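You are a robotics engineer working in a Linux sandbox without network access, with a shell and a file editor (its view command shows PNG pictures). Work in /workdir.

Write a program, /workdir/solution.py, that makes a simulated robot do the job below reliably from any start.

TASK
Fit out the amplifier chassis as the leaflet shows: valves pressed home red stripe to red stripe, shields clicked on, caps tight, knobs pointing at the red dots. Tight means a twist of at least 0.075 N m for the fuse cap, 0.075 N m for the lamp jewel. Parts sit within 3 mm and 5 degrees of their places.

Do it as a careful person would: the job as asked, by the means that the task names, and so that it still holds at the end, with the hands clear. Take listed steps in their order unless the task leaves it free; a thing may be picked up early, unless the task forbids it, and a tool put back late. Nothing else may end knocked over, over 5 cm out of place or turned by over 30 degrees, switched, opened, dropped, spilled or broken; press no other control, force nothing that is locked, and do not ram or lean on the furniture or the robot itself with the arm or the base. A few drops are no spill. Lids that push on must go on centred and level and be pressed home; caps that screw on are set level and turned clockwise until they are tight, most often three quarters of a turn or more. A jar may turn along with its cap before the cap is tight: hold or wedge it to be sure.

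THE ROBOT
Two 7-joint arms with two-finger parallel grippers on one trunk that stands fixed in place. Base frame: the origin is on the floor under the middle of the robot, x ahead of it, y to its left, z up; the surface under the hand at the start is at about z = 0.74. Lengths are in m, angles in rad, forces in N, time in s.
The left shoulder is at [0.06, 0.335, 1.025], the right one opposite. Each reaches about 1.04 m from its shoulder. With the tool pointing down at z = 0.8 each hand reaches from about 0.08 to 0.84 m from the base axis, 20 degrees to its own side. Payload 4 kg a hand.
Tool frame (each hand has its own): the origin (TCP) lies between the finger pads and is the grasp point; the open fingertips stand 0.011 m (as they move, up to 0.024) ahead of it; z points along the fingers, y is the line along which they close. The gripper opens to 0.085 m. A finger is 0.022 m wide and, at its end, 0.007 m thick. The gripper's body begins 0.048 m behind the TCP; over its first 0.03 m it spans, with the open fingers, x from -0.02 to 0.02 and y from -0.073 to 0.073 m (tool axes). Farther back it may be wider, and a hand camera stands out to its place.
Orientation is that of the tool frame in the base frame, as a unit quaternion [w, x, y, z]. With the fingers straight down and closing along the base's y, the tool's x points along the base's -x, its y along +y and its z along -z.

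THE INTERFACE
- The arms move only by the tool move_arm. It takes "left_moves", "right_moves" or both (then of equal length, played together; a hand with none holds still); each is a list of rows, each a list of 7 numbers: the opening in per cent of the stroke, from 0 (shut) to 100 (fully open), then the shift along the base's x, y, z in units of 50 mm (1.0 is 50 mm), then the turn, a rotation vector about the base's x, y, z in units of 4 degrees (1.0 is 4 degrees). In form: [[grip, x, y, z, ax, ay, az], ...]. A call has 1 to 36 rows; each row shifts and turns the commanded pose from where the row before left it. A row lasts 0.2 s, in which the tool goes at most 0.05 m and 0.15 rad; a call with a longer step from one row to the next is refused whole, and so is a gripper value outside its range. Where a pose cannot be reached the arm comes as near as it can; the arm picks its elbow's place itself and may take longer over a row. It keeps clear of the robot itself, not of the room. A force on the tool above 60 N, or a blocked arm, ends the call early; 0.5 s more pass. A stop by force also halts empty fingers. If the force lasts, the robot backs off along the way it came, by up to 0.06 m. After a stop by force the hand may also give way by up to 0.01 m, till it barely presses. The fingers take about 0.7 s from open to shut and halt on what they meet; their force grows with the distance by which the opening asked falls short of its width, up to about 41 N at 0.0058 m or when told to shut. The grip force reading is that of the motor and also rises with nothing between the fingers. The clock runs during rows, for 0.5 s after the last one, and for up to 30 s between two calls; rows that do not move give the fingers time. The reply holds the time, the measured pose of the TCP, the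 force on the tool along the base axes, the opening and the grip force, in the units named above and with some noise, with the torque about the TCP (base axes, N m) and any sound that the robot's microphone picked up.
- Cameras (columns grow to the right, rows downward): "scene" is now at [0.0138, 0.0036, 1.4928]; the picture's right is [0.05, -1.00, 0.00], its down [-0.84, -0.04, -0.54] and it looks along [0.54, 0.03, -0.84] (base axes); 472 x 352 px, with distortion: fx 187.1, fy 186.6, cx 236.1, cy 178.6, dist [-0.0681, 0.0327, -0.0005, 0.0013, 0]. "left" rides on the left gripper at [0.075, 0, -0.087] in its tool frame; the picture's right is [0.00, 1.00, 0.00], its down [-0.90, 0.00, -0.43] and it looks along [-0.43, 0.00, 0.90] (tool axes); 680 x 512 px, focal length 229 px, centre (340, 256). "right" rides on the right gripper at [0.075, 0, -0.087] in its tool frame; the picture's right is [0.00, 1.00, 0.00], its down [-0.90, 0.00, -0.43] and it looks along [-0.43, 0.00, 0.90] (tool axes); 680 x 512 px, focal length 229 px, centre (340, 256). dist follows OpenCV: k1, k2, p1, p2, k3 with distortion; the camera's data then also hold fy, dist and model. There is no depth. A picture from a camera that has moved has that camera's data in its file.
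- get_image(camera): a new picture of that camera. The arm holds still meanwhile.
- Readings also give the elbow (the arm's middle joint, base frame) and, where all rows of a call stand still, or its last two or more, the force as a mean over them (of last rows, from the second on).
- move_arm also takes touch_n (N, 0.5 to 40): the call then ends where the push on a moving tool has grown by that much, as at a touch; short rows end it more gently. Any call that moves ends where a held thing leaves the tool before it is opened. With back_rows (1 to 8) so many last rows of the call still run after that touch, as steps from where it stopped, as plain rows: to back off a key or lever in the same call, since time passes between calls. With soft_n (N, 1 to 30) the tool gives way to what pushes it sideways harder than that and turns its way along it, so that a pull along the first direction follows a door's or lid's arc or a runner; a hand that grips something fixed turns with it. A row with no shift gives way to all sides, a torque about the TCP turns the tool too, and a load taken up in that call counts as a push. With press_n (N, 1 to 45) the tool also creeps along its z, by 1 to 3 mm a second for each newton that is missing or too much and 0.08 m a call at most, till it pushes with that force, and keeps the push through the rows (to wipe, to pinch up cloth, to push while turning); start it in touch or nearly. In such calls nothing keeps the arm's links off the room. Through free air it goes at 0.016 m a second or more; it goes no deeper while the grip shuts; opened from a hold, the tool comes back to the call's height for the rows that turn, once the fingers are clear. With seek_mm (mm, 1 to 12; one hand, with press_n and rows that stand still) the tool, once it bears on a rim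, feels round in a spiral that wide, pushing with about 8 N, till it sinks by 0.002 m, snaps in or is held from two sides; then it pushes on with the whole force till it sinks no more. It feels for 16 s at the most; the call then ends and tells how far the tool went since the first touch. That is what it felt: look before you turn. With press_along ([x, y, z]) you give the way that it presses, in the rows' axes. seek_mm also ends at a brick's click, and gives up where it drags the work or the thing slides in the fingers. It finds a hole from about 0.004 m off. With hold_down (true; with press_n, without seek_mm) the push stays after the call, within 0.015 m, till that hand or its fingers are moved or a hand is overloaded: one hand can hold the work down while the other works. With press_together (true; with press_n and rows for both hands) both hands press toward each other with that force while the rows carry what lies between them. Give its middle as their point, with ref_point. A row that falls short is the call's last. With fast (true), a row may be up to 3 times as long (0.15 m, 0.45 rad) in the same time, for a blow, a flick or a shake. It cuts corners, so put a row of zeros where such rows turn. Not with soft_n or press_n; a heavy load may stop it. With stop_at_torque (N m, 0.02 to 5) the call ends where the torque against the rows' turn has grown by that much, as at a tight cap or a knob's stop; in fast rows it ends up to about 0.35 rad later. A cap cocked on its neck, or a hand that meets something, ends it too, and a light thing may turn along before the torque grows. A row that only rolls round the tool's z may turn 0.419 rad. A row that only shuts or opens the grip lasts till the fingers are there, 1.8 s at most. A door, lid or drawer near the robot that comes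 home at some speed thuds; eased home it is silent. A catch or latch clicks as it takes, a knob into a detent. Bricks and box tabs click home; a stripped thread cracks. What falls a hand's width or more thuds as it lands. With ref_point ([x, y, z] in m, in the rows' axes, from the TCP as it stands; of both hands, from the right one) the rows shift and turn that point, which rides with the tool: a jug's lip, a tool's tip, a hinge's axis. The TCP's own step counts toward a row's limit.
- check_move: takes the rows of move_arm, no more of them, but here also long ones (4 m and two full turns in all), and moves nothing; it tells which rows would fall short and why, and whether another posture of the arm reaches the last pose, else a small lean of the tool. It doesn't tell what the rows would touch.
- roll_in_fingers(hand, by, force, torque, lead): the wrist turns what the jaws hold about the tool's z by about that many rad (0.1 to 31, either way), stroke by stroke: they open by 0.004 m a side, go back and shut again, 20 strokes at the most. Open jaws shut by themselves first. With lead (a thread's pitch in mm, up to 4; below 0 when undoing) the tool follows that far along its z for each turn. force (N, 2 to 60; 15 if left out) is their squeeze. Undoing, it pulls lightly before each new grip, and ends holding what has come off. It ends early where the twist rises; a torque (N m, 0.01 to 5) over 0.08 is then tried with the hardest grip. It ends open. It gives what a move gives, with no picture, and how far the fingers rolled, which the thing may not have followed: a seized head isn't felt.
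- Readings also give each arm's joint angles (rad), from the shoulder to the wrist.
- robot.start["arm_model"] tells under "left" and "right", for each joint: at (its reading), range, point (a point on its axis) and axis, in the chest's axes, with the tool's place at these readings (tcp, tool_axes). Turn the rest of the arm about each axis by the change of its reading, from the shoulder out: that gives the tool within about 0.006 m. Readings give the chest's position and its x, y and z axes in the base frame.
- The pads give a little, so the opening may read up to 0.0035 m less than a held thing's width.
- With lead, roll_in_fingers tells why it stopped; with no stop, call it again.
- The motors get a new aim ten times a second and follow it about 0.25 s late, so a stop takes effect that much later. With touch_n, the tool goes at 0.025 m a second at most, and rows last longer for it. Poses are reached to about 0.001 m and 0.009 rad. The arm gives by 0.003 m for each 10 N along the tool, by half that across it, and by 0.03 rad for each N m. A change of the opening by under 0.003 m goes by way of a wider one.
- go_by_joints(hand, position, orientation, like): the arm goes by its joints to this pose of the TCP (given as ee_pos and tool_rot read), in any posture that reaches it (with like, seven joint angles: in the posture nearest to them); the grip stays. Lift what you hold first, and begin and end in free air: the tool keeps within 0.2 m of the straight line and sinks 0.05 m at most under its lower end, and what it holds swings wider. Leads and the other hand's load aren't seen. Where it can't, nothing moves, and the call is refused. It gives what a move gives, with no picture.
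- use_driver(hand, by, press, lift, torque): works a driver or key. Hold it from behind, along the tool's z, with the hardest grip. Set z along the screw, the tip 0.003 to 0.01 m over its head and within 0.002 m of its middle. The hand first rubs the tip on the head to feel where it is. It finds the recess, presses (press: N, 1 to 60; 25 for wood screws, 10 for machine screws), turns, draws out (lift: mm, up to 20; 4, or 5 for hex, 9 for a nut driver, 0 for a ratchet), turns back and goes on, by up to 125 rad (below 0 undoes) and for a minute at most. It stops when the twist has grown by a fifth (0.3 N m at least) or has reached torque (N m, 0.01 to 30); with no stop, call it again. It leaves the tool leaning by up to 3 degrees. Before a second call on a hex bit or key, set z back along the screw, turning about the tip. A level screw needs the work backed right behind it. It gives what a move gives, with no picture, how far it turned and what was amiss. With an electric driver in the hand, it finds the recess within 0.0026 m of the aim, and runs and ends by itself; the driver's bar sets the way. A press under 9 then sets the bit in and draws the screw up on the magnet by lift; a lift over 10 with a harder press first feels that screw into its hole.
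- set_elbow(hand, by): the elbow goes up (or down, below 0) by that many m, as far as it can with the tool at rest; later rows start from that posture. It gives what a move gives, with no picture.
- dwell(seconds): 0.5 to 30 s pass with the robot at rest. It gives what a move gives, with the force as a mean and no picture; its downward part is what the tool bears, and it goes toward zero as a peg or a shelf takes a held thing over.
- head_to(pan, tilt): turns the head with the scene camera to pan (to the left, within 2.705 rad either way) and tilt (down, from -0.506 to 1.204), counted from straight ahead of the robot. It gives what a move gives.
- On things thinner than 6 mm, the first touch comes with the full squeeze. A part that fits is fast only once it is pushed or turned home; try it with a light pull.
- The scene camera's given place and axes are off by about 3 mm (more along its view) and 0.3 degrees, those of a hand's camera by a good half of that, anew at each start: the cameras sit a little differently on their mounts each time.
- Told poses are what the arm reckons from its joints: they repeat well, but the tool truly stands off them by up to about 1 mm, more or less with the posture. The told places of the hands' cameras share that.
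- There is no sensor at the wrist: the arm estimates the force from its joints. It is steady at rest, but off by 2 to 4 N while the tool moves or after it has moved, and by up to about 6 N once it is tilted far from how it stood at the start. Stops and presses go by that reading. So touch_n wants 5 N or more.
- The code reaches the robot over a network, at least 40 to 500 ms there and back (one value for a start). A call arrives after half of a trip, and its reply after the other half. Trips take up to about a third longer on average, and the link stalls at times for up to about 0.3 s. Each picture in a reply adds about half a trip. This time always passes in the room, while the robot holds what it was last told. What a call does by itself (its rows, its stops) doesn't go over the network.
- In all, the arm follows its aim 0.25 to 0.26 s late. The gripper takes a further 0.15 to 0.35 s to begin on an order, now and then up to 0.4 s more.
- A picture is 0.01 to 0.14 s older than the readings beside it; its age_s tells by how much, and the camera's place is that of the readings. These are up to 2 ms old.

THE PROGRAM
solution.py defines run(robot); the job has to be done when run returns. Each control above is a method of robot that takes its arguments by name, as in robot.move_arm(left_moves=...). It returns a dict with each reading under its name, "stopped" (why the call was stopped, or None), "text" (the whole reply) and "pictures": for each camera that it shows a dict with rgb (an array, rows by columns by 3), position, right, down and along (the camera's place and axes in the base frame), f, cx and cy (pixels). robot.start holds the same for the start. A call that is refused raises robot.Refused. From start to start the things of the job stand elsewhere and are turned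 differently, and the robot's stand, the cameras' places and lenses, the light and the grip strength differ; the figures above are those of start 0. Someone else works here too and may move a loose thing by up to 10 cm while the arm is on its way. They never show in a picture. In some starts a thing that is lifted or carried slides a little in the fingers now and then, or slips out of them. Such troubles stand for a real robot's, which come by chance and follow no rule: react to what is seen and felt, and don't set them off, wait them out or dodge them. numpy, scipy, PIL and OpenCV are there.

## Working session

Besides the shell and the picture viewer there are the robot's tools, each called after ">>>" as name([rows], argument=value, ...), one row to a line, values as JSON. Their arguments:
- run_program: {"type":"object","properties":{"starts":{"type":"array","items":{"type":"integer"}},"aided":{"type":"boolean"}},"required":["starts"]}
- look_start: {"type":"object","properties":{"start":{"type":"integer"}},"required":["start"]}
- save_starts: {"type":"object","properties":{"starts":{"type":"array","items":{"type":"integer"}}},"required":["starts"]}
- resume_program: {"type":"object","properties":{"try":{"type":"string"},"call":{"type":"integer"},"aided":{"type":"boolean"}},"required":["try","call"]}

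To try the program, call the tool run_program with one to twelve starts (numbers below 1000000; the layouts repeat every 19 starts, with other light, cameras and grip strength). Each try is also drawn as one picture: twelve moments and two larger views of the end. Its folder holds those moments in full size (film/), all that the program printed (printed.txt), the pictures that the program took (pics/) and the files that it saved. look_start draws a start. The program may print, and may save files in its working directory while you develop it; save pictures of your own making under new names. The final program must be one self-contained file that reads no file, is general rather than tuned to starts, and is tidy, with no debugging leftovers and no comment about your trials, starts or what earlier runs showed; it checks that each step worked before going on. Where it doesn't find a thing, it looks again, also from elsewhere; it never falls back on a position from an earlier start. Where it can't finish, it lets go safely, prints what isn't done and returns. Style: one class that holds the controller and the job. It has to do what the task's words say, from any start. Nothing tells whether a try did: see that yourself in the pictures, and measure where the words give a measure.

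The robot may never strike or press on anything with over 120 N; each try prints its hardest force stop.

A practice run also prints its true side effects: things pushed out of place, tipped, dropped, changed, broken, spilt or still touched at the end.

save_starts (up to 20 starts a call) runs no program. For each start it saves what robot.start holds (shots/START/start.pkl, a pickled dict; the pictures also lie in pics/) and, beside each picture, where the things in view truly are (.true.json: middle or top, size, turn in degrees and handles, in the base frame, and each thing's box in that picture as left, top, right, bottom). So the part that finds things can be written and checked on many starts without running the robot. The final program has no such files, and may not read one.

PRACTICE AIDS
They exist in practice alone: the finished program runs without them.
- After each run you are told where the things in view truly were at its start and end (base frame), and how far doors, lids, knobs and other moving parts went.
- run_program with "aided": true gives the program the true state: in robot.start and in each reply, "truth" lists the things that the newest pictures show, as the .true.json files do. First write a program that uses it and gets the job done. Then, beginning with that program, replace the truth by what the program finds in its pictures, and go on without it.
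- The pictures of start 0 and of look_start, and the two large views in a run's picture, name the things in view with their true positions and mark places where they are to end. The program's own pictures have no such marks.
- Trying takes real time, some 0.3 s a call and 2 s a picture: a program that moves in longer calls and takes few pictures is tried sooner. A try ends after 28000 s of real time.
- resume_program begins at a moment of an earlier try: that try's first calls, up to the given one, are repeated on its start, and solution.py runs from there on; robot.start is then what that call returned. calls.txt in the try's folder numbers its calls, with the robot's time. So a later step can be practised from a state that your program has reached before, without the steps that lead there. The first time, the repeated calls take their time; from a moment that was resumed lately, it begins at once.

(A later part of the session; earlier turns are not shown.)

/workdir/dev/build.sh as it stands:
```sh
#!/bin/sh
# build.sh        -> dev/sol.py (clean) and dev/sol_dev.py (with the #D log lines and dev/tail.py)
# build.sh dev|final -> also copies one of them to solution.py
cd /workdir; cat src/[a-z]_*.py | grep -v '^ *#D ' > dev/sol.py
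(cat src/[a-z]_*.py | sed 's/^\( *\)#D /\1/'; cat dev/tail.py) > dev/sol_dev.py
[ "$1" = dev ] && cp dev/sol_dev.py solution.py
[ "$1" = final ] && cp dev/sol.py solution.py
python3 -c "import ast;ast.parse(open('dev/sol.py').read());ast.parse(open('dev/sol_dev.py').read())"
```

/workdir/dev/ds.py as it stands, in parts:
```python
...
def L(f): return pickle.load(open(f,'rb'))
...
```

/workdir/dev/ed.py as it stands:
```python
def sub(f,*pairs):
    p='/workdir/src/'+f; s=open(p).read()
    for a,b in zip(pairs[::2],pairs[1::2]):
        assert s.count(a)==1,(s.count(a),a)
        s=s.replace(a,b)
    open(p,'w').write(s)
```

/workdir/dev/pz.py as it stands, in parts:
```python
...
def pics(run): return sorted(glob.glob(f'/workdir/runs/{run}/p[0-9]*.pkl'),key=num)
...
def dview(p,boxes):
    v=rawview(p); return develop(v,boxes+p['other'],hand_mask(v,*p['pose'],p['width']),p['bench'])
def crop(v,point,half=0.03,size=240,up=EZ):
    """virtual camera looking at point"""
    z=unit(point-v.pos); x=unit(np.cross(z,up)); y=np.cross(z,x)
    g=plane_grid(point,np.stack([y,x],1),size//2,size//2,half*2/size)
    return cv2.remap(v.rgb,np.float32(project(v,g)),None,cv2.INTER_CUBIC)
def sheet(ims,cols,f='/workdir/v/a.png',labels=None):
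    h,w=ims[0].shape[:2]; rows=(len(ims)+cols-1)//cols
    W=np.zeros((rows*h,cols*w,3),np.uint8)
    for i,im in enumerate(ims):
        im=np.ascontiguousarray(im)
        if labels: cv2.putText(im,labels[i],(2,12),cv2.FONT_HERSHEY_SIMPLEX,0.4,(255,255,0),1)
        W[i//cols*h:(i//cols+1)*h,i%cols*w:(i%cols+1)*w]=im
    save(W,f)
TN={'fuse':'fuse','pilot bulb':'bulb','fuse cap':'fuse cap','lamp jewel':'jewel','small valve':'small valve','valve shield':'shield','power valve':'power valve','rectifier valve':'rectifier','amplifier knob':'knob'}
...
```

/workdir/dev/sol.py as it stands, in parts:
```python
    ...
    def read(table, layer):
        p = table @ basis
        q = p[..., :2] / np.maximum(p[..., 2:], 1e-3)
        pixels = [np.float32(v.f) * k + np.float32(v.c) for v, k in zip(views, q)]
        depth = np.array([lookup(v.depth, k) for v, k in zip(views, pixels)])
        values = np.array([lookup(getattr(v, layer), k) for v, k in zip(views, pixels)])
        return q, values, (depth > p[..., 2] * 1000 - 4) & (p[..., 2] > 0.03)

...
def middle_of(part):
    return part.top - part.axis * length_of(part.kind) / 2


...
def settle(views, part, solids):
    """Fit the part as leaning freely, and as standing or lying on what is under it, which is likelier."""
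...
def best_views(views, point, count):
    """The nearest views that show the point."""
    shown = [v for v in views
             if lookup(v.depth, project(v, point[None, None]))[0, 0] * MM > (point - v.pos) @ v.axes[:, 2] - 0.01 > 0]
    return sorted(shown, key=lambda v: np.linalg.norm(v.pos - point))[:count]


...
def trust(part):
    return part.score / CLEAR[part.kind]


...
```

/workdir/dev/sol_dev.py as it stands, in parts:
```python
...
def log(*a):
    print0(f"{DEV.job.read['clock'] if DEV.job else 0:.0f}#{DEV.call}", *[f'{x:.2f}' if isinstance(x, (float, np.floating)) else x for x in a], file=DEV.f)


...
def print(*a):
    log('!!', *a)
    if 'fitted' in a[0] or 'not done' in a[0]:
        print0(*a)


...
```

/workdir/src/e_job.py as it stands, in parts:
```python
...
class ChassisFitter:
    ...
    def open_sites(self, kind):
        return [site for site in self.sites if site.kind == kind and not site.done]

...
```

>>> run_program(starts=[1,7,2,3,24,11,14,16], aided=true)

```text
start 1: the program ran to its end; ended at 316 s after 179 calls; force stops 0; side effects: none; picture: runs/017_start1/film.png
truly, at the start (base frame, m): fuse middle [0.413, 0.322, 0.76], turned -96.0 degrees; pilot bulb middle [0.356, 0.273, 0.753], turned 149.0 degrees; fuse cap middle [0.437, -0.18, 0.749], turned 176.0 degrees; lamp jewel middle [0.348, -0.042, 0.751], turned -131.0 degrees; small valve middle [0.524, 0.259, 0.782], turned -131.0 degrees; small valve middle [0.449, 0.412, 0.769], turned 25.0 degrees; small valve middle [0.418, 0.206, 0.75], turned 145.0 degrees; valve shield middle [0.612, -0.19, 0.773], turned 95.0 degrees; valve shield middle [0.664, -0.244, 0.773], turned 19.0 degrees; valve shield middle [0.555, -0.158, 0.773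], turned -92.0 degrees; power valve middle [0.658, 0.307, 0.781], turned -53.0 degrees; power valve middle [0.582, 0.253, 0.787], turned -151.0 degrees; rectifier valve middle [0.53, 0.311, 0.794], turned -71.0 degrees; amplifier knob middle [0.401, -0.08, 0.748], turned -18.0 degrees; amplifier knob middle [0.552, -0.259, 0.748], turned -167.0 degrees; amplifier knob middle [0.351, -0.089, 0.748], turned -44.0 degrees
truly, at the end (base frame, m): fuse middle [0.413, 0.322, 0.76], turned -96.0 degrees; fuse cap middle [0.437, -0.18, 0.749], turned 176.0 degrees; lamp jewel middle [0.348, -0.042, 0.751], turned -131.0 degrees; small valve middle [0.524, 0.259, 0.782], turned -131.0 degrees; small valve middle [0.449, 0.412, 0.769], turned 25.0 degrees; small valve middle [0.418, 0.206, 0.75], turned 145.0 degrees; valve shield middle [0.612, -0.19, 0.773], turned 95.0 degrees; valve shield middle [0.664, -0.244, 0.773], turned 19.0 degrees; valve shield middle [0.555, -0.158, 0.773], turned -92.0 degrees; power valve middle [0.658, 0.307, 0.781], turned -53.0 degrees; power valve middle [0.582, 0.253, 0.787], turned -151.0 degrees; rectifier valve middle [0.53, 0.311, 0.794], turned -71.0 degrees; amplifier knob middle [0.401, -0.08, 0.748], turned -18.0 degrees; amplifier knob middle [0.552, -0.259, 0.748], turned -167.0 degrees; amplifier knob middle [0.351, -0.089, 0.748], turned -44.0 degrees; amplifier knob middle [0.374, -0.24, 0.748], turned -148.0 degrees
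CRASH

start 7: the program ran to its end; ended at 283 s after 198 calls; force stops 0; side effects: none; picture: runs/017_start7/film.png
truly, at the start (base frame, m): fuse middle [0.34, 0.26, 0.76], turned -92.0 degrees; pilot bulb middle [0.539, 0.338, 0.745], turned 97.0 degrees; fuse cap middle [0.287, -0.153, 0.749], turned 112.0 degrees; lamp jewel middle [0.65, -0.3, 0.751], turned -8.0 degrees; small valve middle [0.455, 0.204, 0.782], turned -127.0 degrees; small valve middle [0.399, 0.258, 0.782], turned -32.0 degrees; small valve middle [0.397, 0.206, 0.782], turned -72.0 degrees; valve shield middle [0.554, -0.205, 0.773], turned -96.0 degrees; valve shield middle [0.525, -0.288, 0.773], turned 108.0 degrees; valve shield middle [0.508, -0.19, 0.773], turned -92.0 degrees; power valve middle [0.665, 0.295, 0.781], turned -53.0 degrees; power valve middle [0.513, 0.202, 0.787], turned -147.0 degrees; rectifier valve middle [0.48, 0.325, 0.757], turned 113.0 degrees; amplifier knob middle [0.325, -0.083, 0.748], turned -67.0 degrees; amplifier knob middle [0.476, -0.254, 0.748], turned -18.0 degrees; amplifier knob middle [0.383, -0.206, 0.748], turned -75.0 degrees
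truly, at the end (base frame, m): fuse middle [0.34, 0.26, 0.76], turned -92.0 degrees; fuse cap middle [0.287, -0.153, 0.749], turned 112.0 degrees; lamp jewel middle [0.65, -0.3, 0.751], turned -8.0 degrees; small valve middle [0.455, 0.204, 0.782], turned -127.0 degrees; small valve middle [0.399, 0.258, 0.782], turned -32.0 degrees; small valve middle [0.397, 0.206, 0.782], turned -72.0 degrees; valve shield middle [0.554, -0.205, 0.773], turned -96.0 degrees; valve shield middle [0.525, -0.288, 0.773], turned 108.0 degrees; valve shield middle [0.508, -0.19, 0.773], turned -92.0 degrees; power valve middle [0.665, 0.295, 0.781], turned -53.0 degrees; power valve middle [0.513, 0.202, 0.787], turned -147.0 degrees; rectifier valve middle [0.48, 0.325, 0.757], turned 113.0 degrees; amplifier knob middle [0.325, -0.083, 0.748], turned -67.0 degrees; amplifier knob middle [0.476, -0.254, 0.748], turned -18.0 degrees; amplifier knob middle [0.383, -0.206, 0.748], turned -75.0 degrees; amplifier knob middle [0.461, -0.21, 0.748], turned 102.0 degrees
CRASH

start 2: the program ran to its end; ended at 775 s after 377 calls; force stops 0; side effects: none; picture: runs/017_start2/film.png
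truly, at the start (base frame, m): fuse middle [0.325, 0.266, 0.76], turned -90.0 degrees; pilot bulb middle [0.276, 0.204, 0.745], turned -92.0 degrees; fuse cap middle [0.284, -0.095, 0.749], turned -84.0 degrees; lamp jewel middle [0.291, -0.264, 0.751], turned -1.0 degrees; small valve middle [0.448, 0.179, 0.769], turned -2.0 degrees; small valve middle [0.401, 0.365, 0.769], turned -86.0 degrees; small valve middle [0.384, 0.214, 0.782], turned -70.0 degrees; valve shield middle [0.505, -0.184, 0.773], turned -91.0 degrees; valve shield middle [0.516, -0.301, 0.773], turned 90.0 degrees; valve shield middle [0.47, -0.239, 0.773], turned -89.0 degrees; power valve middle [0.64, 0.244, 0.781], turned 95.0 degrees; power valve middle [0.5, 0.214, 0.787], turned -145.0 degrees; rectifier valve middle [0.436, 0.316, 0.757], turned -92.0 degrees; amplifier knob middle [0.405, -0.225, 0.748], turned 114.0 degrees; amplifier knob middle [0.306, -0.212, 0.748], turned -144.0 degrees; amplifier knob middle [0.35, -0.224, 0.748], turned -8.0 degrees
truly, at the end (base frame, m): fuse cap middle [0.357, -0.122, 0.823], turned 160.0 degrees; lamp jewel middle [0.357, -0.072, 0.818], turned -133.0 degrees; small valve middle [0.448, 0.179, 0.769], turned -2.0 degrees; small valve middle [0.401, 0.365, 0.769], turned -86.0 degrees; small valve middle [0.415, 0.125, 0.83], turned -91.0 degrees; valve shield middle [0.505, -0.184, 0.773], turned -91.0 degrees; valve shield middle [0.516, -0.301, 0.773], turned 90.0 degrees; valve shield middle [0.47, -0.239, 0.773], turned -89.0 degrees; power valve middle [0.64, 0.244, 0.781], turned 95.0 degrees; power valve middle [0.5, 0.214, 0.787], turned -145.0 degrees; rectifier valve middle [0.436, 0.316, 0.757], turned -92.0 degrees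; amplifier knob middle [0.405, -0.225, 0.748], turned 114.0 degrees; amplifier knob middle [0.306, -0.212, 0.748], turned -144.0 degrees; amplifier knob middle [0.35, -0.224, 0.748], turned -8.0 degrees; amplifier knob middle [0.404, -0.278, 0.748], turned -122.0 degrees; blue patch lead middle [0.35, 0.489, 0.743]
CRASH

start 3: the program ran to its end; ended at 1364 s after 881 calls; force stops 0; side effects: none; picture: runs/017_start3/film.png
truly, at the start (base frame, m): fuse middle [0.34, 0.211, 0.76], turned -90.0 degrees; pilot bulb middle [0.328, 0.259, 0.745], turned -160.0 degrees; fuse cap middle [0.31, -0.181, 0.749], turned 154.0 degrees; lamp jewel middle [0.33, -0.026, 0.751], turned -141.0 degrees; small valve middle [0.456, 0.158, 0.782], turned -125.0 degrees; small valve middle [0.371, 0.246, 0.769], turned 110.0 degrees; small valve middle [0.398, 0.159, 0.782], turned -70.0 degrees; valve shield middle [0.513, -0.284, 0.773], turned -101.0 degrees; valve shield middle [0.572, -0.357, 0.773], turned -77.0 degrees; valve shield middle [0.559, -0.278, 0.773], turned -176.0 degrees; power valve middle [0.631, 0.235, 0.781], turned -94.0 degrees; power valve middle [0.514, 0.158, 0.787], turned -145.0 degrees; rectifier valve middle [0.426, 0.278, 0.758], turned 110.0 degrees; amplifier knob middle [0.418, -0.269, 0.748], turned -66.0 degrees; amplifier knob middle [0.467, -0.309, 0.748], turned 96.0 degrees; amplifier knob middle [0.368, -0.245, 0.748], turned -13.0 degrees
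truly, at the end (base frame, m): fuse cap middle [0.407, -0.172, 0.823], turned 113.0 degrees; lamp jewel middle [0.407, -0.122, 0.818], turned 34.0 degrees; valve shield middle [0.465, 0.03, 0.83], turned 29.0 degrees; valve shield middle [0.465, -0.015, 0.83], turned 53.0 degrees; valve shield middle [0.465, 0.075, 0.83], turned 164.0 degrees; power valve middle [0.465, -0.068, 0.838], turned -90.0 degrees; power valve middle [0.465, -0.118, 0.838], turned -90.0 degrees; rectifier valve middle [0.465, -0.172, 0.845], turned -91.0 degrees; amplifier knob middle [0.407, 0.068, 0.807], turned -89.0 degrees; amplifier knob middle [0.407, -0.07, 0.807], turned -90.0 degrees; amplifier knob middle [0.407, -0.024, 0.807], turned -90.0 degrees; amplifier knob middle [0.407, 0.022, 0.807], turned -90.0 degrees; tuning button middle [0.327, -0.618, 0.744], turned -75.0 degrees; machine head middle [0.373, -0.678, 0.746], turned -82.0 degrees; tuning button middle [0.326, -0.556, 0.744], turned -90.0 degrees; machine head middle [0.373, -0.749, 0.746], turned -100.0 degrees
all parts are fitted

start 24: the program ran to its end; ended at 212 s after 175 calls; force stops 0; side effects: none; picture: runs/017_start24/film.png
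truly, at the start (base frame, m): fuse middle [0.391, 0.255, 0.76], turned -88.0 degrees; pilot bulb middle [0.32, 0.058, 0.753], turned 34.0 degrees; fuse cap middle [0.35, -0.116, 0.749], turned -40.0 degrees; lamp jewel middle [0.383, 0.109, 0.751], turned -14.0 degrees; small valve middle [0.509, 0.206, 0.782], turned -123.0 degrees; small valve middle [0.487, 0.352, 0.769], turned 36.0 degrees; small valve middle [0.451, 0.205, 0.782], turned -68.0 degrees; valve shield middle [0.694, -0.253, 0.773], turned 67.0 degrees; valve shield middle [0.627, -0.256, 0.773], turned -70.0 degrees; valve shield middle [0.574, -0.207, 0.773], turned -95.0 degrees; power valve middle [0.649, 0.253, 0.755], turned 82.0 degrees; power valve middle [0.567, 0.208, 0.787], turned -143.0 degrees; rectifier valve middle [0.727, 0.342, 0.757], turned -127.0 degrees; amplifier knob middle [0.507, -0.223, 0.748], turned -75.0 degrees; amplifier knob middle [0.403, -0.294, 0.748], turned 105.0 degrees; amplifier knob middle [0.459, -0.2, 0.748], turned 33.0 degrees
truly, at the end (base frame, m): fuse middle [0.391, 0.255, 0.76], turned -88.0 degrees; fuse cap middle [0.35, -0.116, 0.749], turned -40.0 degrees; lamp jewel middle [0.383, 0.109, 0.751], turned -14.0 degrees; small valve middle [0.509, 0.206, 0.782], turned -123.0 degrees; small valve middle [0.487, 0.352, 0.769], turned 36.0 degrees; small valve middle [0.451, 0.205, 0.782], turned -68.0 degrees; valve shield middle [0.694, -0.253, 0.773], turned 67.0 degrees; valve shield middle [0.627, -0.256, 0.773], turned -70.0 degrees; valve shield middle [0.574, -0.207, 0.773], turned -95.0 degrees; power valve middle [0.649, 0.253, 0.755], turned 82.0 degrees; power valve middle [0.567, 0.208, 0.787], turned -143.0 degrees; rectifier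 valve middle [0.727, 0.342, 0.757], turned -127.0 degrees; amplifier knob middle [0.507, -0.223, 0.748], turned -75.0 degrees; amplifier knob middle [0.403, -0.294, 0.748], turned 105.0 degrees; amplifier knob middle [0.459, -0.2, 0.748], turned 33.0 degrees; amplifier knob middle [0.576, -0.307, 0.748], turned -38.0 degrees
CRASH

start 11: the program ran to its end; ended at 671 s after 371 calls; force stops 0; side effects: none; picture: runs/017_start11/film.png
truly, at the start (base frame, m): fuse middle [0.326, 0.238, 0.76], turned -94.0 degrees; pilot bulb middle [0.614, 0.24, 0.753], turned 65.0 degrees; fuse cap middle [0.285, -0.188, 0.749], turned -68.0 degrees; lamp jewel middle [0.317, -0.265, 0.751], turned -30.0 degrees; small valve middle [0.439, 0.178, 0.782], turned -129.0 degrees; small valve middle [0.41, 0.31, 0.757], turned -110.0 degrees; small valve middle [0.381, 0.182, 0.782], turned -74.0 degrees; valve shield middle [0.558, -0.251, 0.773], turned -91.0 degrees; valve shield middle [0.501, -0.33, 0.773], turned 94.0 degrees; valve shield middle [0.507, -0.278, 0.773], turned 4.0 degrees; power valve middle [0.662, 0.234, 0.781], turned 40.0 degrees; power valve middle [0.497, 0.173, 0.787], turned -149.0 degrees; rectifier valve middle [0.443, 0.229, 0.794], turned -69.0 degrees; amplifier knob middle [0.342, -0.195, 0.748], turned -22.0 degrees; amplifier knob middle [0.342, -0.335, 0.748], turned -105.0 degrees; amplifier knob middle [0.376, -0.262, 0.748], turned 20.0 degrees
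truly, at the end (base frame, m): fuse cap middle [0.407, -0.172, 0.823], turned -143.0 degrees; small valve middle [0.465, -0.015, 0.83], turned -90.0 degrees; small valve middle [0.41, 0.31, 0.757], turned -110.0 degrees; small valve middle [0.466, 0.075, 0.83], turned -91.0 degrees; valve shield middle [0.558, -0.251, 0.773], turned -91.0 degrees; valve shield middle [0.501, -0.33, 0.773], turned 94.0 degrees; valve shield middle [0.507, -0.278, 0.773], turned 4.0 degrees; power valve middle [0.662, 0.234, 0.781], turned 40.0 degrees; power valve middle [0.497, 0.173, 0.787], turned -149.0 degrees; rectifier valve middle [0.443, 0.229, 0.794], turned -69.0 degrees; amplifier knob middle [0.342, -0.335, 0.748], turned -105.0 degrees; amplifier knob middle [0.441, -0.347, 0.748], turned -119.0 degrees; power plug middle [0.294, 0.33, 0.745], turned 180.0 degrees; power plug middle [0.336, 0.33, 0.745], turned 180.0 degrees; patch plug middle [0.397, 0.327, 0.747], turned -171.0 degrees; black power lead middle [0.315, 0.433, 0.743]
CRASH

start 14: the program ran to its end; ended at 1445 s after 810 calls; force stops 0; side effects: none; picture: runs/017_start14/film.png
truly, at the start (base frame, m): fuse middle [0.425, 0.366, 0.76], turned -90.0 degrees; pilot bulb middle [0.38, 0.144, 0.753], turned -18.0 degrees; fuse cap middle [0.375, -0.184, 0.749], turned 169.0 degrees; lamp jewel middle [0.575, -0.165, 0.751], turned 116.0 degrees; small valve middle [0.542, 0.314, 0.782], turned -125.0 degrees; small valve middle [0.487, 0.407, 0.769], turned -13.0 degrees; small valve middle [0.484, 0.314, 0.782], turned -70.0 degrees; valve shield middle [0.706, -0.166, 0.773], turned 174.0 degrees; valve shield middle [0.63, -0.182, 0.773], turned 113.0 degrees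; valve shield middle [0.614, -0.09, 0.773], turned -105.0 degrees; power valve middle [0.717, 0.366, 0.781], turned -44.0 degrees; power valve middle [0.644, 0.356, 0.781], turned 100.0 degrees; rectifier valve middle [0.541, 0.429, 0.773], turned -144.0 degrees; amplifier knob middle [0.487, -0.083, 0.748], turned -163.0 degrees; amplifier knob middle [0.517, -0.157, 0.748], turned 156.0 degrees; amplifier knob middle [0.394, -0.048, 0.748], turned -169.0 degrees
truly, at the end (base frame, m): fuse cap middle [0.457, -0.022, 0.823], turned -132.0 degrees; lamp jewel middle [0.457, 0.028, 0.818], turned -109.0 degrees; valve shield middle [0.515, 0.18, 0.83], turned 176.0 degrees; valve shield middle [0.515, 0.135, 0.83], turned 142.0 degrees; valve shield middle [0.515, 0.225, 0.83], turned 136.0 degrees; power valve middle [0.515, 0.082, 0.838], turned -88.0 degrees; power valve middle [0.516, 0.032, 0.838], turned -92.0 degrees; rectifier valve middle [0.516, -0.023, 0.845], turned -88.0 degrees; amplifier knob middle [0.457, 0.126, 0.807], turned -89.0 degrees; amplifier knob middle [0.457, 0.218, 0.807], turned -91.0 degrees; amplifier knob middle [0.457, 0.08, 0.807], turned -90.0 degrees; amplifier knob middle [0.457, 0.172, 0.807], turned -89.0 degrees; black power lead middle [0.365, 0.583, 0.743]; machine head middle [0.423, -0.599, 0.746], turned -100.0 degrees; blue patch lead middle [0.45, 0.589, 0.743]; machine head middle [0.423, -0.528, 0.746], turned -82.0 degrees
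all parts are fitted

start 16: the program ran to its end; ended at 610 s after 371 calls; force stops 0; side effects: none; picture: runs/017_start16/film.png
truly, at the start (base frame, m): fuse middle [0.394, 0.363, 0.76], turned -90.0 degrees; pilot bulb middle [0.323, 0.316, 0.753], turned 125.0 degrees; fuse cap middle [0.383, 0.049, 0.749], turned 53.0 degrees; lamp jewel middle [0.335, -0.247, 0.751], turned -91.0 degrees; small valve middle [0.511, 0.311, 0.782], turned -125.0 degrees; small valve middle [0.453, 0.363, 0.782], turned -30.0 degrees; small valve middle [0.453, 0.311, 0.782], turned -70.0 degrees; valve shield middle [0.62, -0.093, 0.773], turned -91.0 degrees; valve shield middle [0.606, -0.15, 0.773], turned 21.0 degrees; valve shield middle [0.54, -0.091, 0.773], turned -85.0 degrees; power valve middle [0.639, 0.354, 0.781], turned -125.0 degrees; power valve middle [0.569, 0.312, 0.787], turned -145.0 degrees; rectifier valve middle [0.49, 0.464, 0.757], turned -13.0 degrees; amplifier knob middle [0.557, -0.166, 0.748], turned 114.0 degrees; amplifier knob middle [0.384, -0.199, 0.748], turned -55.0 degrees; amplifier knob middle [0.348, -0.064, 0.748], turned -141.0 degrees
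truly, at the end (base frame, m): fuse cap middle [0.457, -0.022, 0.823], turned -84.0 degrees; lamp jewel middle [0.457, 0.028, 0.818], turned 51.0 degrees; small valve middle [0.515, 0.18, 0.83], turned -91.0 degrees; small valve middle [0.515, 0.225, 0.83], turned -90.0 degrees; small valve middle [0.453, 0.311, 0.782], turned -70.0 degrees; valve shield middle [0.62, -0.093, 0.773], turned -91.0 degrees; valve shield middle [0.606, -0.15, 0.773], turned 21.0 degrees; valve shield middle [0.54, -0.091, 0.773], turned -85.0 degrees; power valve middle [0.639, 0.354, 0.781], turned -125.0 degrees; power valve middle [0.569, 0.312, 0.787], turned -145.0 degrees; rectifier valve middle [0.49, 0.464, 0.757], turned -13.0 degrees; amplifier knob middle [0.557, -0.166, 0.748], turned 114.0 degrees; amplifier knob middle [0.384, -0.199, 0.748], turned -55.0 degrees; amplifier knob middle [0.348, -0.064, 0.748], turned -141.0 degrees; amplifier knob middle [0.457, -0.097, 0.748], turned -97.0 degrees; power plug middle [0.386, 0.48, 0.745], turned 180.0 degrees
CRASH
```

```bash
cd /workdir && for s in 1 7 2 24 11 16; do tail -6 runs/017_start$s/log.txt | cut -c1-200 | grep -v '^$' | tail -4; done; grep -hE '!!|SLIP|END|noway|short|REFUSED|push|missed' runs/017_start{3,14}/log.txt | cut -c1-200
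```

```text
    self.missing += [middle] * (trust(part) > 0.8 and part.kind in kinds[:-1])
                    ~~~~~~~~~^~~~~~~~~~~~~~~~~~~~~~~~~~~~~~~~~~~~~~~~~~~~~~~~~
TypeError: can't multiply sequence by non-int of type 'numpy.bool'
315#179 END cpu 26.73 real 261.84 MB 268
    self.missing += [middle] * (trust(part) > 0.8 and part.kind in kinds[:-1])
                    ~~~~~~~~~^~~~~~~~~~~~~~~~~~~~~~~~~~~~~~~~~~~~~~~~~~~~~~~~~
TypeError: can't multiply sequence by non-int of type 'numpy.bool'
282#198 END cpu 36.26 real 250.25 MB 271
    self.missing += [middle] * (trust(part) > 0.8 and part.kind in kinds[:-1])
                    ~~~~~~~~~^~~~~~~~~~~~~~~~~~~~~~~~~~~~~~~~~~~~~~~~~~~~~~~~~
TypeError: can't multiply sequence by non-int of type 'numpy.bool'
775#377 END cpu 58.79 real 623.16 MB 270
    self.missing += [middle] * (trust(part) > 0.8 and part.kind in kinds[:-1])
                    ~~~~~~~~~^~~~~~~~~~~~~~~~~~~~~~~~~~~~~~~~~~~~~~~~~~~~~~~~~
TypeError: can't multiply sequence by non-int of type 'numpy.bool'
212#175 END cpu 28.31 real 213.28 MB 269
    self.missing += [middle] * (trust(part) > 0.8 and part.kind in kinds[:-1])
                    ~~~~~~~~~^~~~~~~~~~~~~~~~~~~~~~~~~~~~~~~~~~~~~~~~~~~~~~~~~
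TypeError: can't multiply sequence by non-int of type 'numpy.bool'
671#371 END cpu 41.90 real 533.28 MB 269
    self.missing += [middle] * (trust(part) > 0.8 and part.kind in kinds[:-1])
                    ~~~~~~~~~^~~~~~~~~~~~~~~~~~~~~~~~~~~~~~~~~~~~~~~~~~~~~~~~~
TypeError: can't multiply sequence by non-int of type 'numpy.bool'
610#371 END cpu 40.47 real 512.27 MB 268
157#125   noway right [-144 -131  136] [  0.  -25.    0.1] -> [-197  257   -7] [   0.     0.  -134.9] no route [417.3 136.2]
1364#881 !! all parts are fitted
1364#881 END cpu 87.88 real 1096.09 MB 267
1321#737   check right hand would fall short: row 24, 25, 26, 27, 28, 30, 31, 32 (row 24: joint 6, 7 at its end (1 is at the shoulder); short by 0.001 m and 0.105 rad; another posture of the arm reach
1445#810 !! all parts are fitted
1445#810 END cpu 73.79 real 1062.44 MB 268
```

```bash
cd /workdir/dev && export OMP_NUM_THREADS=1 OPENBLAS_NUM_THREADS=1 && cat > q22.py <<'E'
from pz import *
np.set_printoptions(precision=0,suppress=True,linewidth=250)
ims,lab=[],[]
for s in (1,7,2,24,11,16):
    run=f'017_start{s}'; S=L(sorted(glob.glob(f'../runs/{run}/[cgo]*_*.pk'),key=num)[-1]); P=[L(f) for f in pics(run)[-4:]]; V=[dview(p,S['boxes']) for p in P]
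    print(run,open(f'../runs/{run}/log.txt').read().count('inspect'))
    for part in S['loose']:
        m=middle_of(part); near=best_views(V,m,7)
        if len(near)>1 and trust(part)>.8:
            a=settle(near,part,S['boxes'])
            T=[t for p in P for t in p['truth'] if TN.get(t['name'])==part.kind and np.linalg.norm(t['centre']-m)<.01]
            if trust(a)<.5 and min(np.linalg.norm(v.pos-m) for v in near)<.24:
                print('  ',part.kind,(m-S['origin'])*1000,f'{trust(part):.2f}->{trust(a):.2f}',len(near),bool(T))
                if len(ims)<28: ims+=[crop(v,m,0.04,170) for v in near]+[np.zeros((170,170,3),np.uint8)]*(4-len(near)); lab+=[f'{s} {part.kind}']*4
sheet(ims,8,labels=lab)
E
python3 q22.py
```

```text
017_start1 3
017_start7 3
017_start2 3
017_start24 3
017_start11 3
017_start16 3Traceback (most recent call last):
  File "/workdir/dev/q22.py", line 15, in <module>
    sheet(ims,8,labels=lab)
    ~~~~~^^^^^^^^^^^^^^^^^^
  File "/workdir/dev/pz.py", line 16, in sheet
    h,w=ims[0].shape[:2]; rows=(len(ims)+cols-1)//cols
        ~~~^^^
IndexError: list index out of range
```

View /workdir/v/a.png

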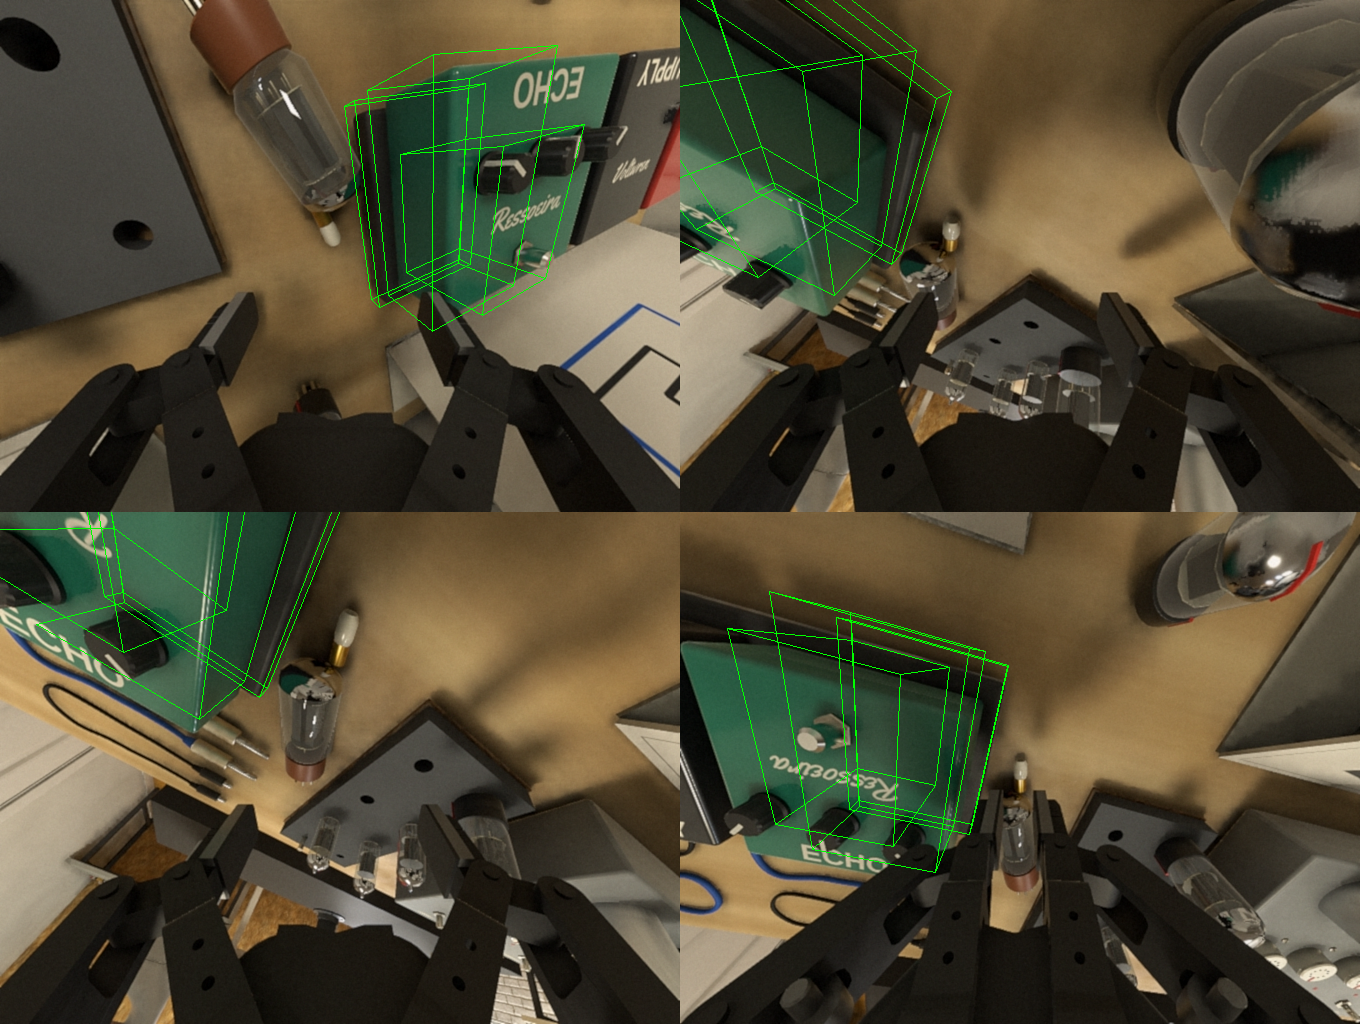

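```bash
cd /workdir/dev && python3 - <<'E'
from ed import sub
sub('e_job.py',"""                self.missing += [middle] * (trust(part) > 0.8 and part.kind in kinds[:-1])
""","""                if trust(part) > 0.8 and self.open_sites(part.kind):
                    self.missing.append(middle)
""")
E
sh build.sh dev
```

```text
(no output)
```

>>> run_program(starts=[1,7,2,24,11,16], aided=true)

```text
start 1: the program ran to its end; ended at 1779 s after 902 calls; force stops 0; side effects: none; picture: runs/018_start1/film.png
truly, at the start (base frame, m): fuse middle [0.413, 0.322, 0.76], turned -96.0 degrees; pilot bulb middle [0.356, 0.273, 0.753], turned 149.0 degrees; fuse cap middle [0.437, -0.18, 0.749], turned 176.0 degrees; lamp jewel middle [0.348, -0.042, 0.751], turned -131.0 degrees; small valve middle [0.524, 0.259, 0.782], turned -131.0 degrees; small valve middle [0.449, 0.412, 0.769], turned 25.0 degrees; small valve middle [0.418, 0.206, 0.75], turned 145.0 degrees; valve shield middle [0.612, -0.19, 0.773], turned 95.0 degrees; valve shield middle [0.664, -0.244, 0.773], turned 19.0 degrees; valve shield middle [0.555, -0.158, 0.773], turned -92.0 degrees; power valve middle [0.658, 0.307, 0.781], turned -53.0 degrees; power valve middle [0.582, 0.253, 0.787], turned -151.0 degrees; rectifier valve middle [0.53, 0.311, 0.794], turned -71.0 degrees; amplifier knob middle [0.401, -0.08, 0.748], turned -18.0 degrees; amplifier knob middle [0.552, -0.259, 0.748], turned -167.0 degrees; amplifier knob middle [0.351, -0.089, 0.748], turned -44.0 degrees
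truly, at the end (base frame, m): fuse cap middle [0.457, -0.072, 0.823], turned -131.0 degrees; lamp jewel middle [0.457, -0.022, 0.818], turned 19.0 degrees; small valve middle [0.515, 0.085, 0.83], turned -91.0 degrees; valve shield middle [0.515, 0.13, 0.83], turned 155.0 degrees; valve shield middle [0.515, 0.085, 0.83], turned 38.0 degrees; valve shield middle [0.515, 0.175, 0.83], turned -162.0 degrees; power valve middle [0.515, 0.032, 0.838], turned -90.0 degrees; power valve middle [0.515, -0.018, 0.838], turned -90.0 degrees; rectifier valve middle [0.515, -0.073, 0.845], turned -91.0 degrees; amplifier knob middle [0.457, 0.076, 0.807], turned -90.0 degrees; amplifier knob middle [0.457, 0.03, 0.807], turned -90.0 degrees; amplifier knob middle [0.457, 0.122, 0.807], turned -90.0 degrees; amplifier knob middle [0.457, 0.168, 0.807], turned -90.0 degrees; machine head middle [0.423, -0.649, 0.746], turned -100.0 degrees; machine head middle [0.423, -0.578, 0.746], turned -82.0 degrees; black power lead middle [0.365, 0.533, 0.743]
all parts are fitted

start 7: the program ran to its end; ended at 1171 s after 790 calls; force stops 0; side effects: none; picture: runs/018_start7/film.png
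truly, at the start (base frame, m): fuse middle [0.34, 0.26, 0.76], turned -92.0 degrees; pilot bulb middle [0.539, 0.338, 0.745], turned 97.0 degrees; fuse cap middle [0.287, -0.153, 0.749], turned 112.0 degrees; lamp jewel middle [0.65, -0.3, 0.751], turned -8.0 degrees; small valve middle [0.455, 0.204, 0.782], turned -127.0 degrees; small valve middle [0.399, 0.258, 0.782], turned -32.0 degrees; small valve middle [0.397, 0.206, 0.782], turned -72.0 degrees; valve shield middle [0.554, -0.205, 0.773], turned -96.0 degrees; valve shield middle [0.525, -0.288, 0.773], turned 108.0 degrees; valve shield middle [0.508, -0.19, 0.773], turned -92.0 degrees; power valve middle [0.665, 0.295, 0.781], turned -53.0 degrees; power valve middle [0.513, 0.202, 0.787], turned -147.0 degrees; rectifier valve middle [0.48, 0.325, 0.757], turned 113.0 degrees; amplifier knob middle [0.325, -0.083, 0.748], turned -67.0 degrees; amplifier knob middle [0.476, -0.254, 0.748], turned -18.0 degrees; amplifier knob middle [0.383, -0.206, 0.748], turned -75.0 degrees
truly, at the end (base frame, m): fuse middle [0.34, 0.26, 0.76], turned -92.0 degrees; fuse cap middle [0.287, -0.153, 0.749], turned 112.0 degrees; lamp jewel middle [0.65, -0.3, 0.751], turned -8.0 degrees; small valve middle [0.455, 0.204, 0.782], turned -127.0 degrees; small valve middle [0.399, 0.258, 0.782], turned -32.0 degrees; small valve middle [0.397, 0.206, 0.782], turned -72.0 degrees; valve shield middle [0.554, -0.205, 0.773], turned -96.0 degrees; valve shield middle [0.525, -0.288, 0.773], turned 108.0 degrees; valve shield middle [0.508, -0.19, 0.773], turned -92.0 degrees; power valve middle [0.665, 0.295, 0.781], turned -53.0 degrees; power valve middle [0.513, 0.202, 0.787], turned -147.0 degrees; rectifier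 valve middle [0.48, 0.325, 0.757], turned 113.0 degrees; amplifier knob middle [0.325, -0.083, 0.748], turned -67.0 degrees; amplifier knob middle [0.476, -0.254, 0.748], turned -18.0 degrees; amplifier knob middle [0.383, -0.206, 0.748], turned -75.0 degrees; amplifier knob middle [0.461, -0.21, 0.748], turned 102.0 degrees
not done: bulb, fuse, jewel, fuse cap, small valve, shield, power valve, rectifier, knob

start 2: the program ran to its end; ended at 2161 s after 1232 calls; force stops 0; side effects: none; picture: runs/018_start2/film.png
truly, at the start (base frame, m): fuse middle [0.325, 0.266, 0.76], turned -90.0 degrees; pilot bulb middle [0.276, 0.204, 0.745], turned -92.0 degrees; fuse cap middle [0.284, -0.095, 0.749], turned -84.0 degrees; lamp jewel middle [0.291, -0.264, 0.751], turned -1.0 degrees; small valve middle [0.448, 0.179, 0.769], turned -2.0 degrees; small valve middle [0.401, 0.365, 0.769], turned -86.0 degrees; small valve middle [0.384, 0.214, 0.782], turned -70.0 degrees; valve shield middle [0.505, -0.184, 0.773], turned -91.0 degrees; valve shield middle [0.516, -0.301, 0.773], turned 90.0 degrees; valve shield middle [0.47, -0.239, 0.773], turned -89.0 degrees; power valve middle [0.64, 0.244, 0.781], turned 95.0 degrees; power valve middle [0.5, 0.214, 0.787], turned -145.0 degrees; rectifier valve middle [0.436, 0.316, 0.757], turned -92.0 degrees; amplifier knob middle [0.405, -0.225, 0.748], turned 114.0 degrees; amplifier knob middle [0.306, -0.212, 0.748], turned -144.0 degrees; amplifier knob middle [0.35, -0.224, 0.748], turned -8.0 degrees
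truly, at the end (base frame, m): fuse cap middle [0.357, -0.123, 0.823], turned 81.0 degrees; lamp jewel middle [0.357, -0.073, 0.818], turned 46.0 degrees; valve shield middle [0.414, 0.124, 0.83], turned 71.0 degrees; valve shield middle [0.415, 0.034, 0.83], turned 89.0 degrees; valve shield middle [0.414, 0.079, 0.83], turned 121.0 degrees; power valve middle [0.415, -0.02, 0.838], turned -91.0 degrees; power valve middle [0.416, -0.07, 0.838], turned -90.0 degrees; rectifier valve middle [0.436, 0.316, 0.757], turned -92.0 degrees; amplifier knob middle [0.405, -0.225, 0.748], turned 114.0 degrees; amplifier knob middle [0.306, -0.212, 0.748], turned -144.0 degrees; amplifier knob middle [0.35, -0.224, 0.748], turned -8.0 degrees; amplifier knob middle [0.404, -0.278, 0.748], turned -122.0 degrees; machine head middle [0.323, -0.628, 0.746], turned -82.0 degrees; pedalboard middle [0.491, 0.584, 0.779], turned -90.0 degrees; machine head middle [0.323, -0.699, 0.746], turned -100.0 degrees; tuning button middle [0.277, -0.568, 0.744], turned -75.0 degrees
not done: rectifier, knob

start 24: the program ran to its end; ended at 1400 s after 920 calls; force stops 0; side effects: none; picture: runs/018_start24/film.png
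truly, at the start (base frame, m): fuse middle [0.391, 0.255, 0.76], turned -88.0 degrees; pilot bulb middle [0.32, 0.058, 0.753], turned 34.0 degrees; fuse cap middle [0.35, -0.116, 0.749], turned -40.0 degrees; lamp jewel middle [0.383, 0.109, 0.751], turned -14.0 degrees; small valve middle [0.509, 0.206, 0.782], turned -123.0 degrees; small valve middle [0.487, 0.352, 0.769], turned 36.0 degrees; small valve middle [0.451, 0.205, 0.782], turned -68.0 degrees; valve shield middle [0.694, -0.253, 0.773], turned 67.0 degrees; valve shield middle [0.627, -0.256, 0.773], turned -70.0 degrees; valve shield middle [0.574, -0.207, 0.773], turned -95.0 degrees; power valve middle [0.649, 0.253, 0.755], turned 82.0 degrees; power valve middle [0.567, 0.208, 0.787], turned -143.0 degrees; rectifier valve middle [0.727, 0.342, 0.757], turned -127.0 degrees; amplifier knob middle [0.507, -0.223, 0.748], turned -75.0 degrees; amplifier knob middle [0.403, -0.294, 0.748], turned 105.0 degrees; amplifier knob middle [0.459, -0.2, 0.748], turned 33.0 degrees
truly, at the end (base frame, m): fuse cap middle [0.457, -0.122, 0.823], turned 161.0 degrees; lamp jewel middle [0.457, -0.072, 0.818], turned 172.0 degrees; small valve middle [0.515, 0.079, 0.83], turned -90.0 degrees; small valve middle [0.515, 0.125, 0.83], turned -91.0 degrees; valve shield middle [0.515, 0.125, 0.83], turned -73.0 degrees; valve shield middle [0.515, 0.035, 0.83], turned -10.0 degrees; valve shield middle [0.515, 0.08, 0.83], turned -105.0 degrees; power valve middle [0.516, -0.018, 0.838], turned -88.0 degrees; power valve middle [0.515, -0.068, 0.838], turned -90.0 degrees; rectifier valve middle [0.516, -0.122, 0.846], turned -89.0 degrees; amplifier knob middle [0.457, 0.026, 0.807], turned -90.0 degrees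; amplifier knob middle [0.457, 0.072, 0.807], turned -91.0 degrees; amplifier knob middle [0.457, 0.118, 0.807], turned -90.0 degrees; amplifier knob middle [0.457, -0.02, 0.807], turned -90.0 degrees; tuning button middle [0.377, -0.568, 0.744], turned -75.0 degrees; machine head middle [0.423, -0.628, 0.746], turned -82.0 degrees
all parts are fitted

start 11: the program ran to its end; ended at 1570 s after 925 calls; force stops 0; side effects: none; picture: runs/018_start11/film.png
truly, at the start (base frame, m): fuse middle [0.326, 0.238, 0.76], turned -94.0 degrees; pilot bulb middle [0.614, 0.24, 0.753], turned 65.0 degrees; fuse cap middle [0.285, -0.188, 0.749], turned -68.0 degrees; lamp jewel middle [0.317, -0.265, 0.751], turned -30.0 degrees; small valve middle [0.439, 0.178, 0.782], turned -129.0 degrees; small valve middle [0.41, 0.31, 0.757], turned -110.0 degrees; small valve middle [0.381, 0.182, 0.782], turned -74.0 degrees; valve shield middle [0.558, -0.251, 0.773], turned -91.0 degrees; valve shield middle [0.501, -0.33, 0.773], turned 94.0 degrees; valve shield middle [0.507, -0.278, 0.773], turned 4.0 degrees; power valve middle [0.662, 0.234, 0.781], turned 40.0 degrees; power valve middle [0.497, 0.173, 0.787], turned -149.0 degrees; rectifier valve middle [0.443, 0.229, 0.794], turned -69.0 degrees; amplifier knob middle [0.342, -0.195, 0.748], turned -22.0 degrees; amplifier knob middle [0.342, -0.335, 0.748], turned -105.0 degrees; amplifier knob middle [0.376, -0.262, 0.748], turned 20.0 degrees
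truly, at the end (base frame, m): fuse cap middle [0.407, -0.172, 0.823], turned -162.0 degrees; lamp jewel middle [0.407, -0.122, 0.818], turned -133.0 degrees; valve shield middle [0.465, 0.03, 0.83], turned 160.0 degrees; valve shield middle [0.465, -0.015, 0.83], turned 14.0 degrees; valve shield middle [0.465, 0.075, 0.83], turned 131.0 degrees; power valve middle [0.465, -0.068, 0.838], turned -90.0 degrees; power valve middle [0.465, -0.118, 0.838], turned -90.0 degrees; rectifier valve middle [0.465, -0.172, 0.845], turned -90.0 degrees; amplifier knob middle [0.407, 0.022, 0.807], turned -91.0 degrees; amplifier knob middle [0.407, -0.024, 0.807], turned -90.0 degrees; amplifier knob middle [0.407, 0.068, 0.807], turned -91.0 degrees; amplifier knob middle [0.407, -0.07, 0.807], turned -89.0 degrees; tuning button middle [0.327, -0.618, 0.744], turned -75.0 degrees; machine head middle [0.373, -0.678, 0.746], turned -82.0 degrees; tuning button middle [0.326, -0.556, 0.744], turned -90.0 degrees; machine head middle [0.373, -0.749, 0.746], turned -100.0 degrees
all parts are fitted

start 16: the program ran to its end; ended at 1255 s after 825 calls; force stops 0; side effects: none; picture: runs/018_start16/film.png
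truly, at the start (base frame, m): fuse middle [0.394, 0.363, 0.76], turned -90.0 degrees; pilot bulb middle [0.323, 0.316, 0.753], turned 125.0 degrees; fuse cap middle [0.383, 0.049, 0.749], turned 53.0 degrees; lamp jewel middle [0.335, -0.247, 0.751], turned -91.0 degrees; small valve middle [0.511, 0.311, 0.782], turned -125.0 degrees; small valve middle [0.453, 0.363, 0.782], turned -30.0 degrees; small valve middle [0.453, 0.311, 0.782], turned -70.0 degrees; valve shield middle [0.62, -0.093, 0.773], turned -91.0 degrees; valve shield middle [0.606, -0.15, 0.773], turned 21.0 degrees; valve shield middle [0.54, -0.091, 0.773], turned -85.0 degrees; power valve middle [0.639, 0.354, 0.781], turned -125.0 degrees; power valve middle [0.569, 0.312, 0.787], turned -145.0 degrees; rectifier valve middle [0.49, 0.464, 0.757], turned -13.0 degrees; amplifier knob middle [0.557, -0.166, 0.748], turned 114.0 degrees; amplifier knob middle [0.384, -0.199, 0.748], turned -55.0 degrees; amplifier knob middle [0.348, -0.064, 0.748], turned -141.0 degrees
truly, at the end (base frame, m): fuse cap middle [0.457, -0.022, 0.823], turned 72.0 degrees; lamp jewel middle [0.457, 0.028, 0.818], turned 58.0 degrees; small valve middle [0.515, 0.18, 0.83], turned -91.0 degrees; small valve middle [0.515, 0.135, 0.83], turned -90.0 degrees; valve shield middle [0.515, 0.18, 0.83], turned 0.0 degrees; valve shield middle [0.515, 0.135, 0.83], turned 21.0 degrees; valve shield middle [0.515, 0.225, 0.83], turned 54.0 degrees; power valve middle [0.515, 0.032, 0.838], turned -90.0 degrees; power valve middle [0.515, 0.082, 0.838], turned -90.0 degrees; rectifier valve middle [0.515, -0.022, 0.845], turned -90.0 degrees; amplifier knob middle [0.457, 0.126, 0.807], turned -89.0 degrees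; amplifier knob middle [0.457, 0.172, 0.807], turned -90.0 degrees; amplifier knob middle [0.457, 0.218, 0.807], turned -90.0 degrees; amplifier knob middle [0.457, 0.08, 0.807], turned -90.0 degrees; black power lead middle [0.365, 0.583, 0.743]; machine head middle [0.423, -0.599, 0.746], turned -100.0 degrees
all parts are fitted
```

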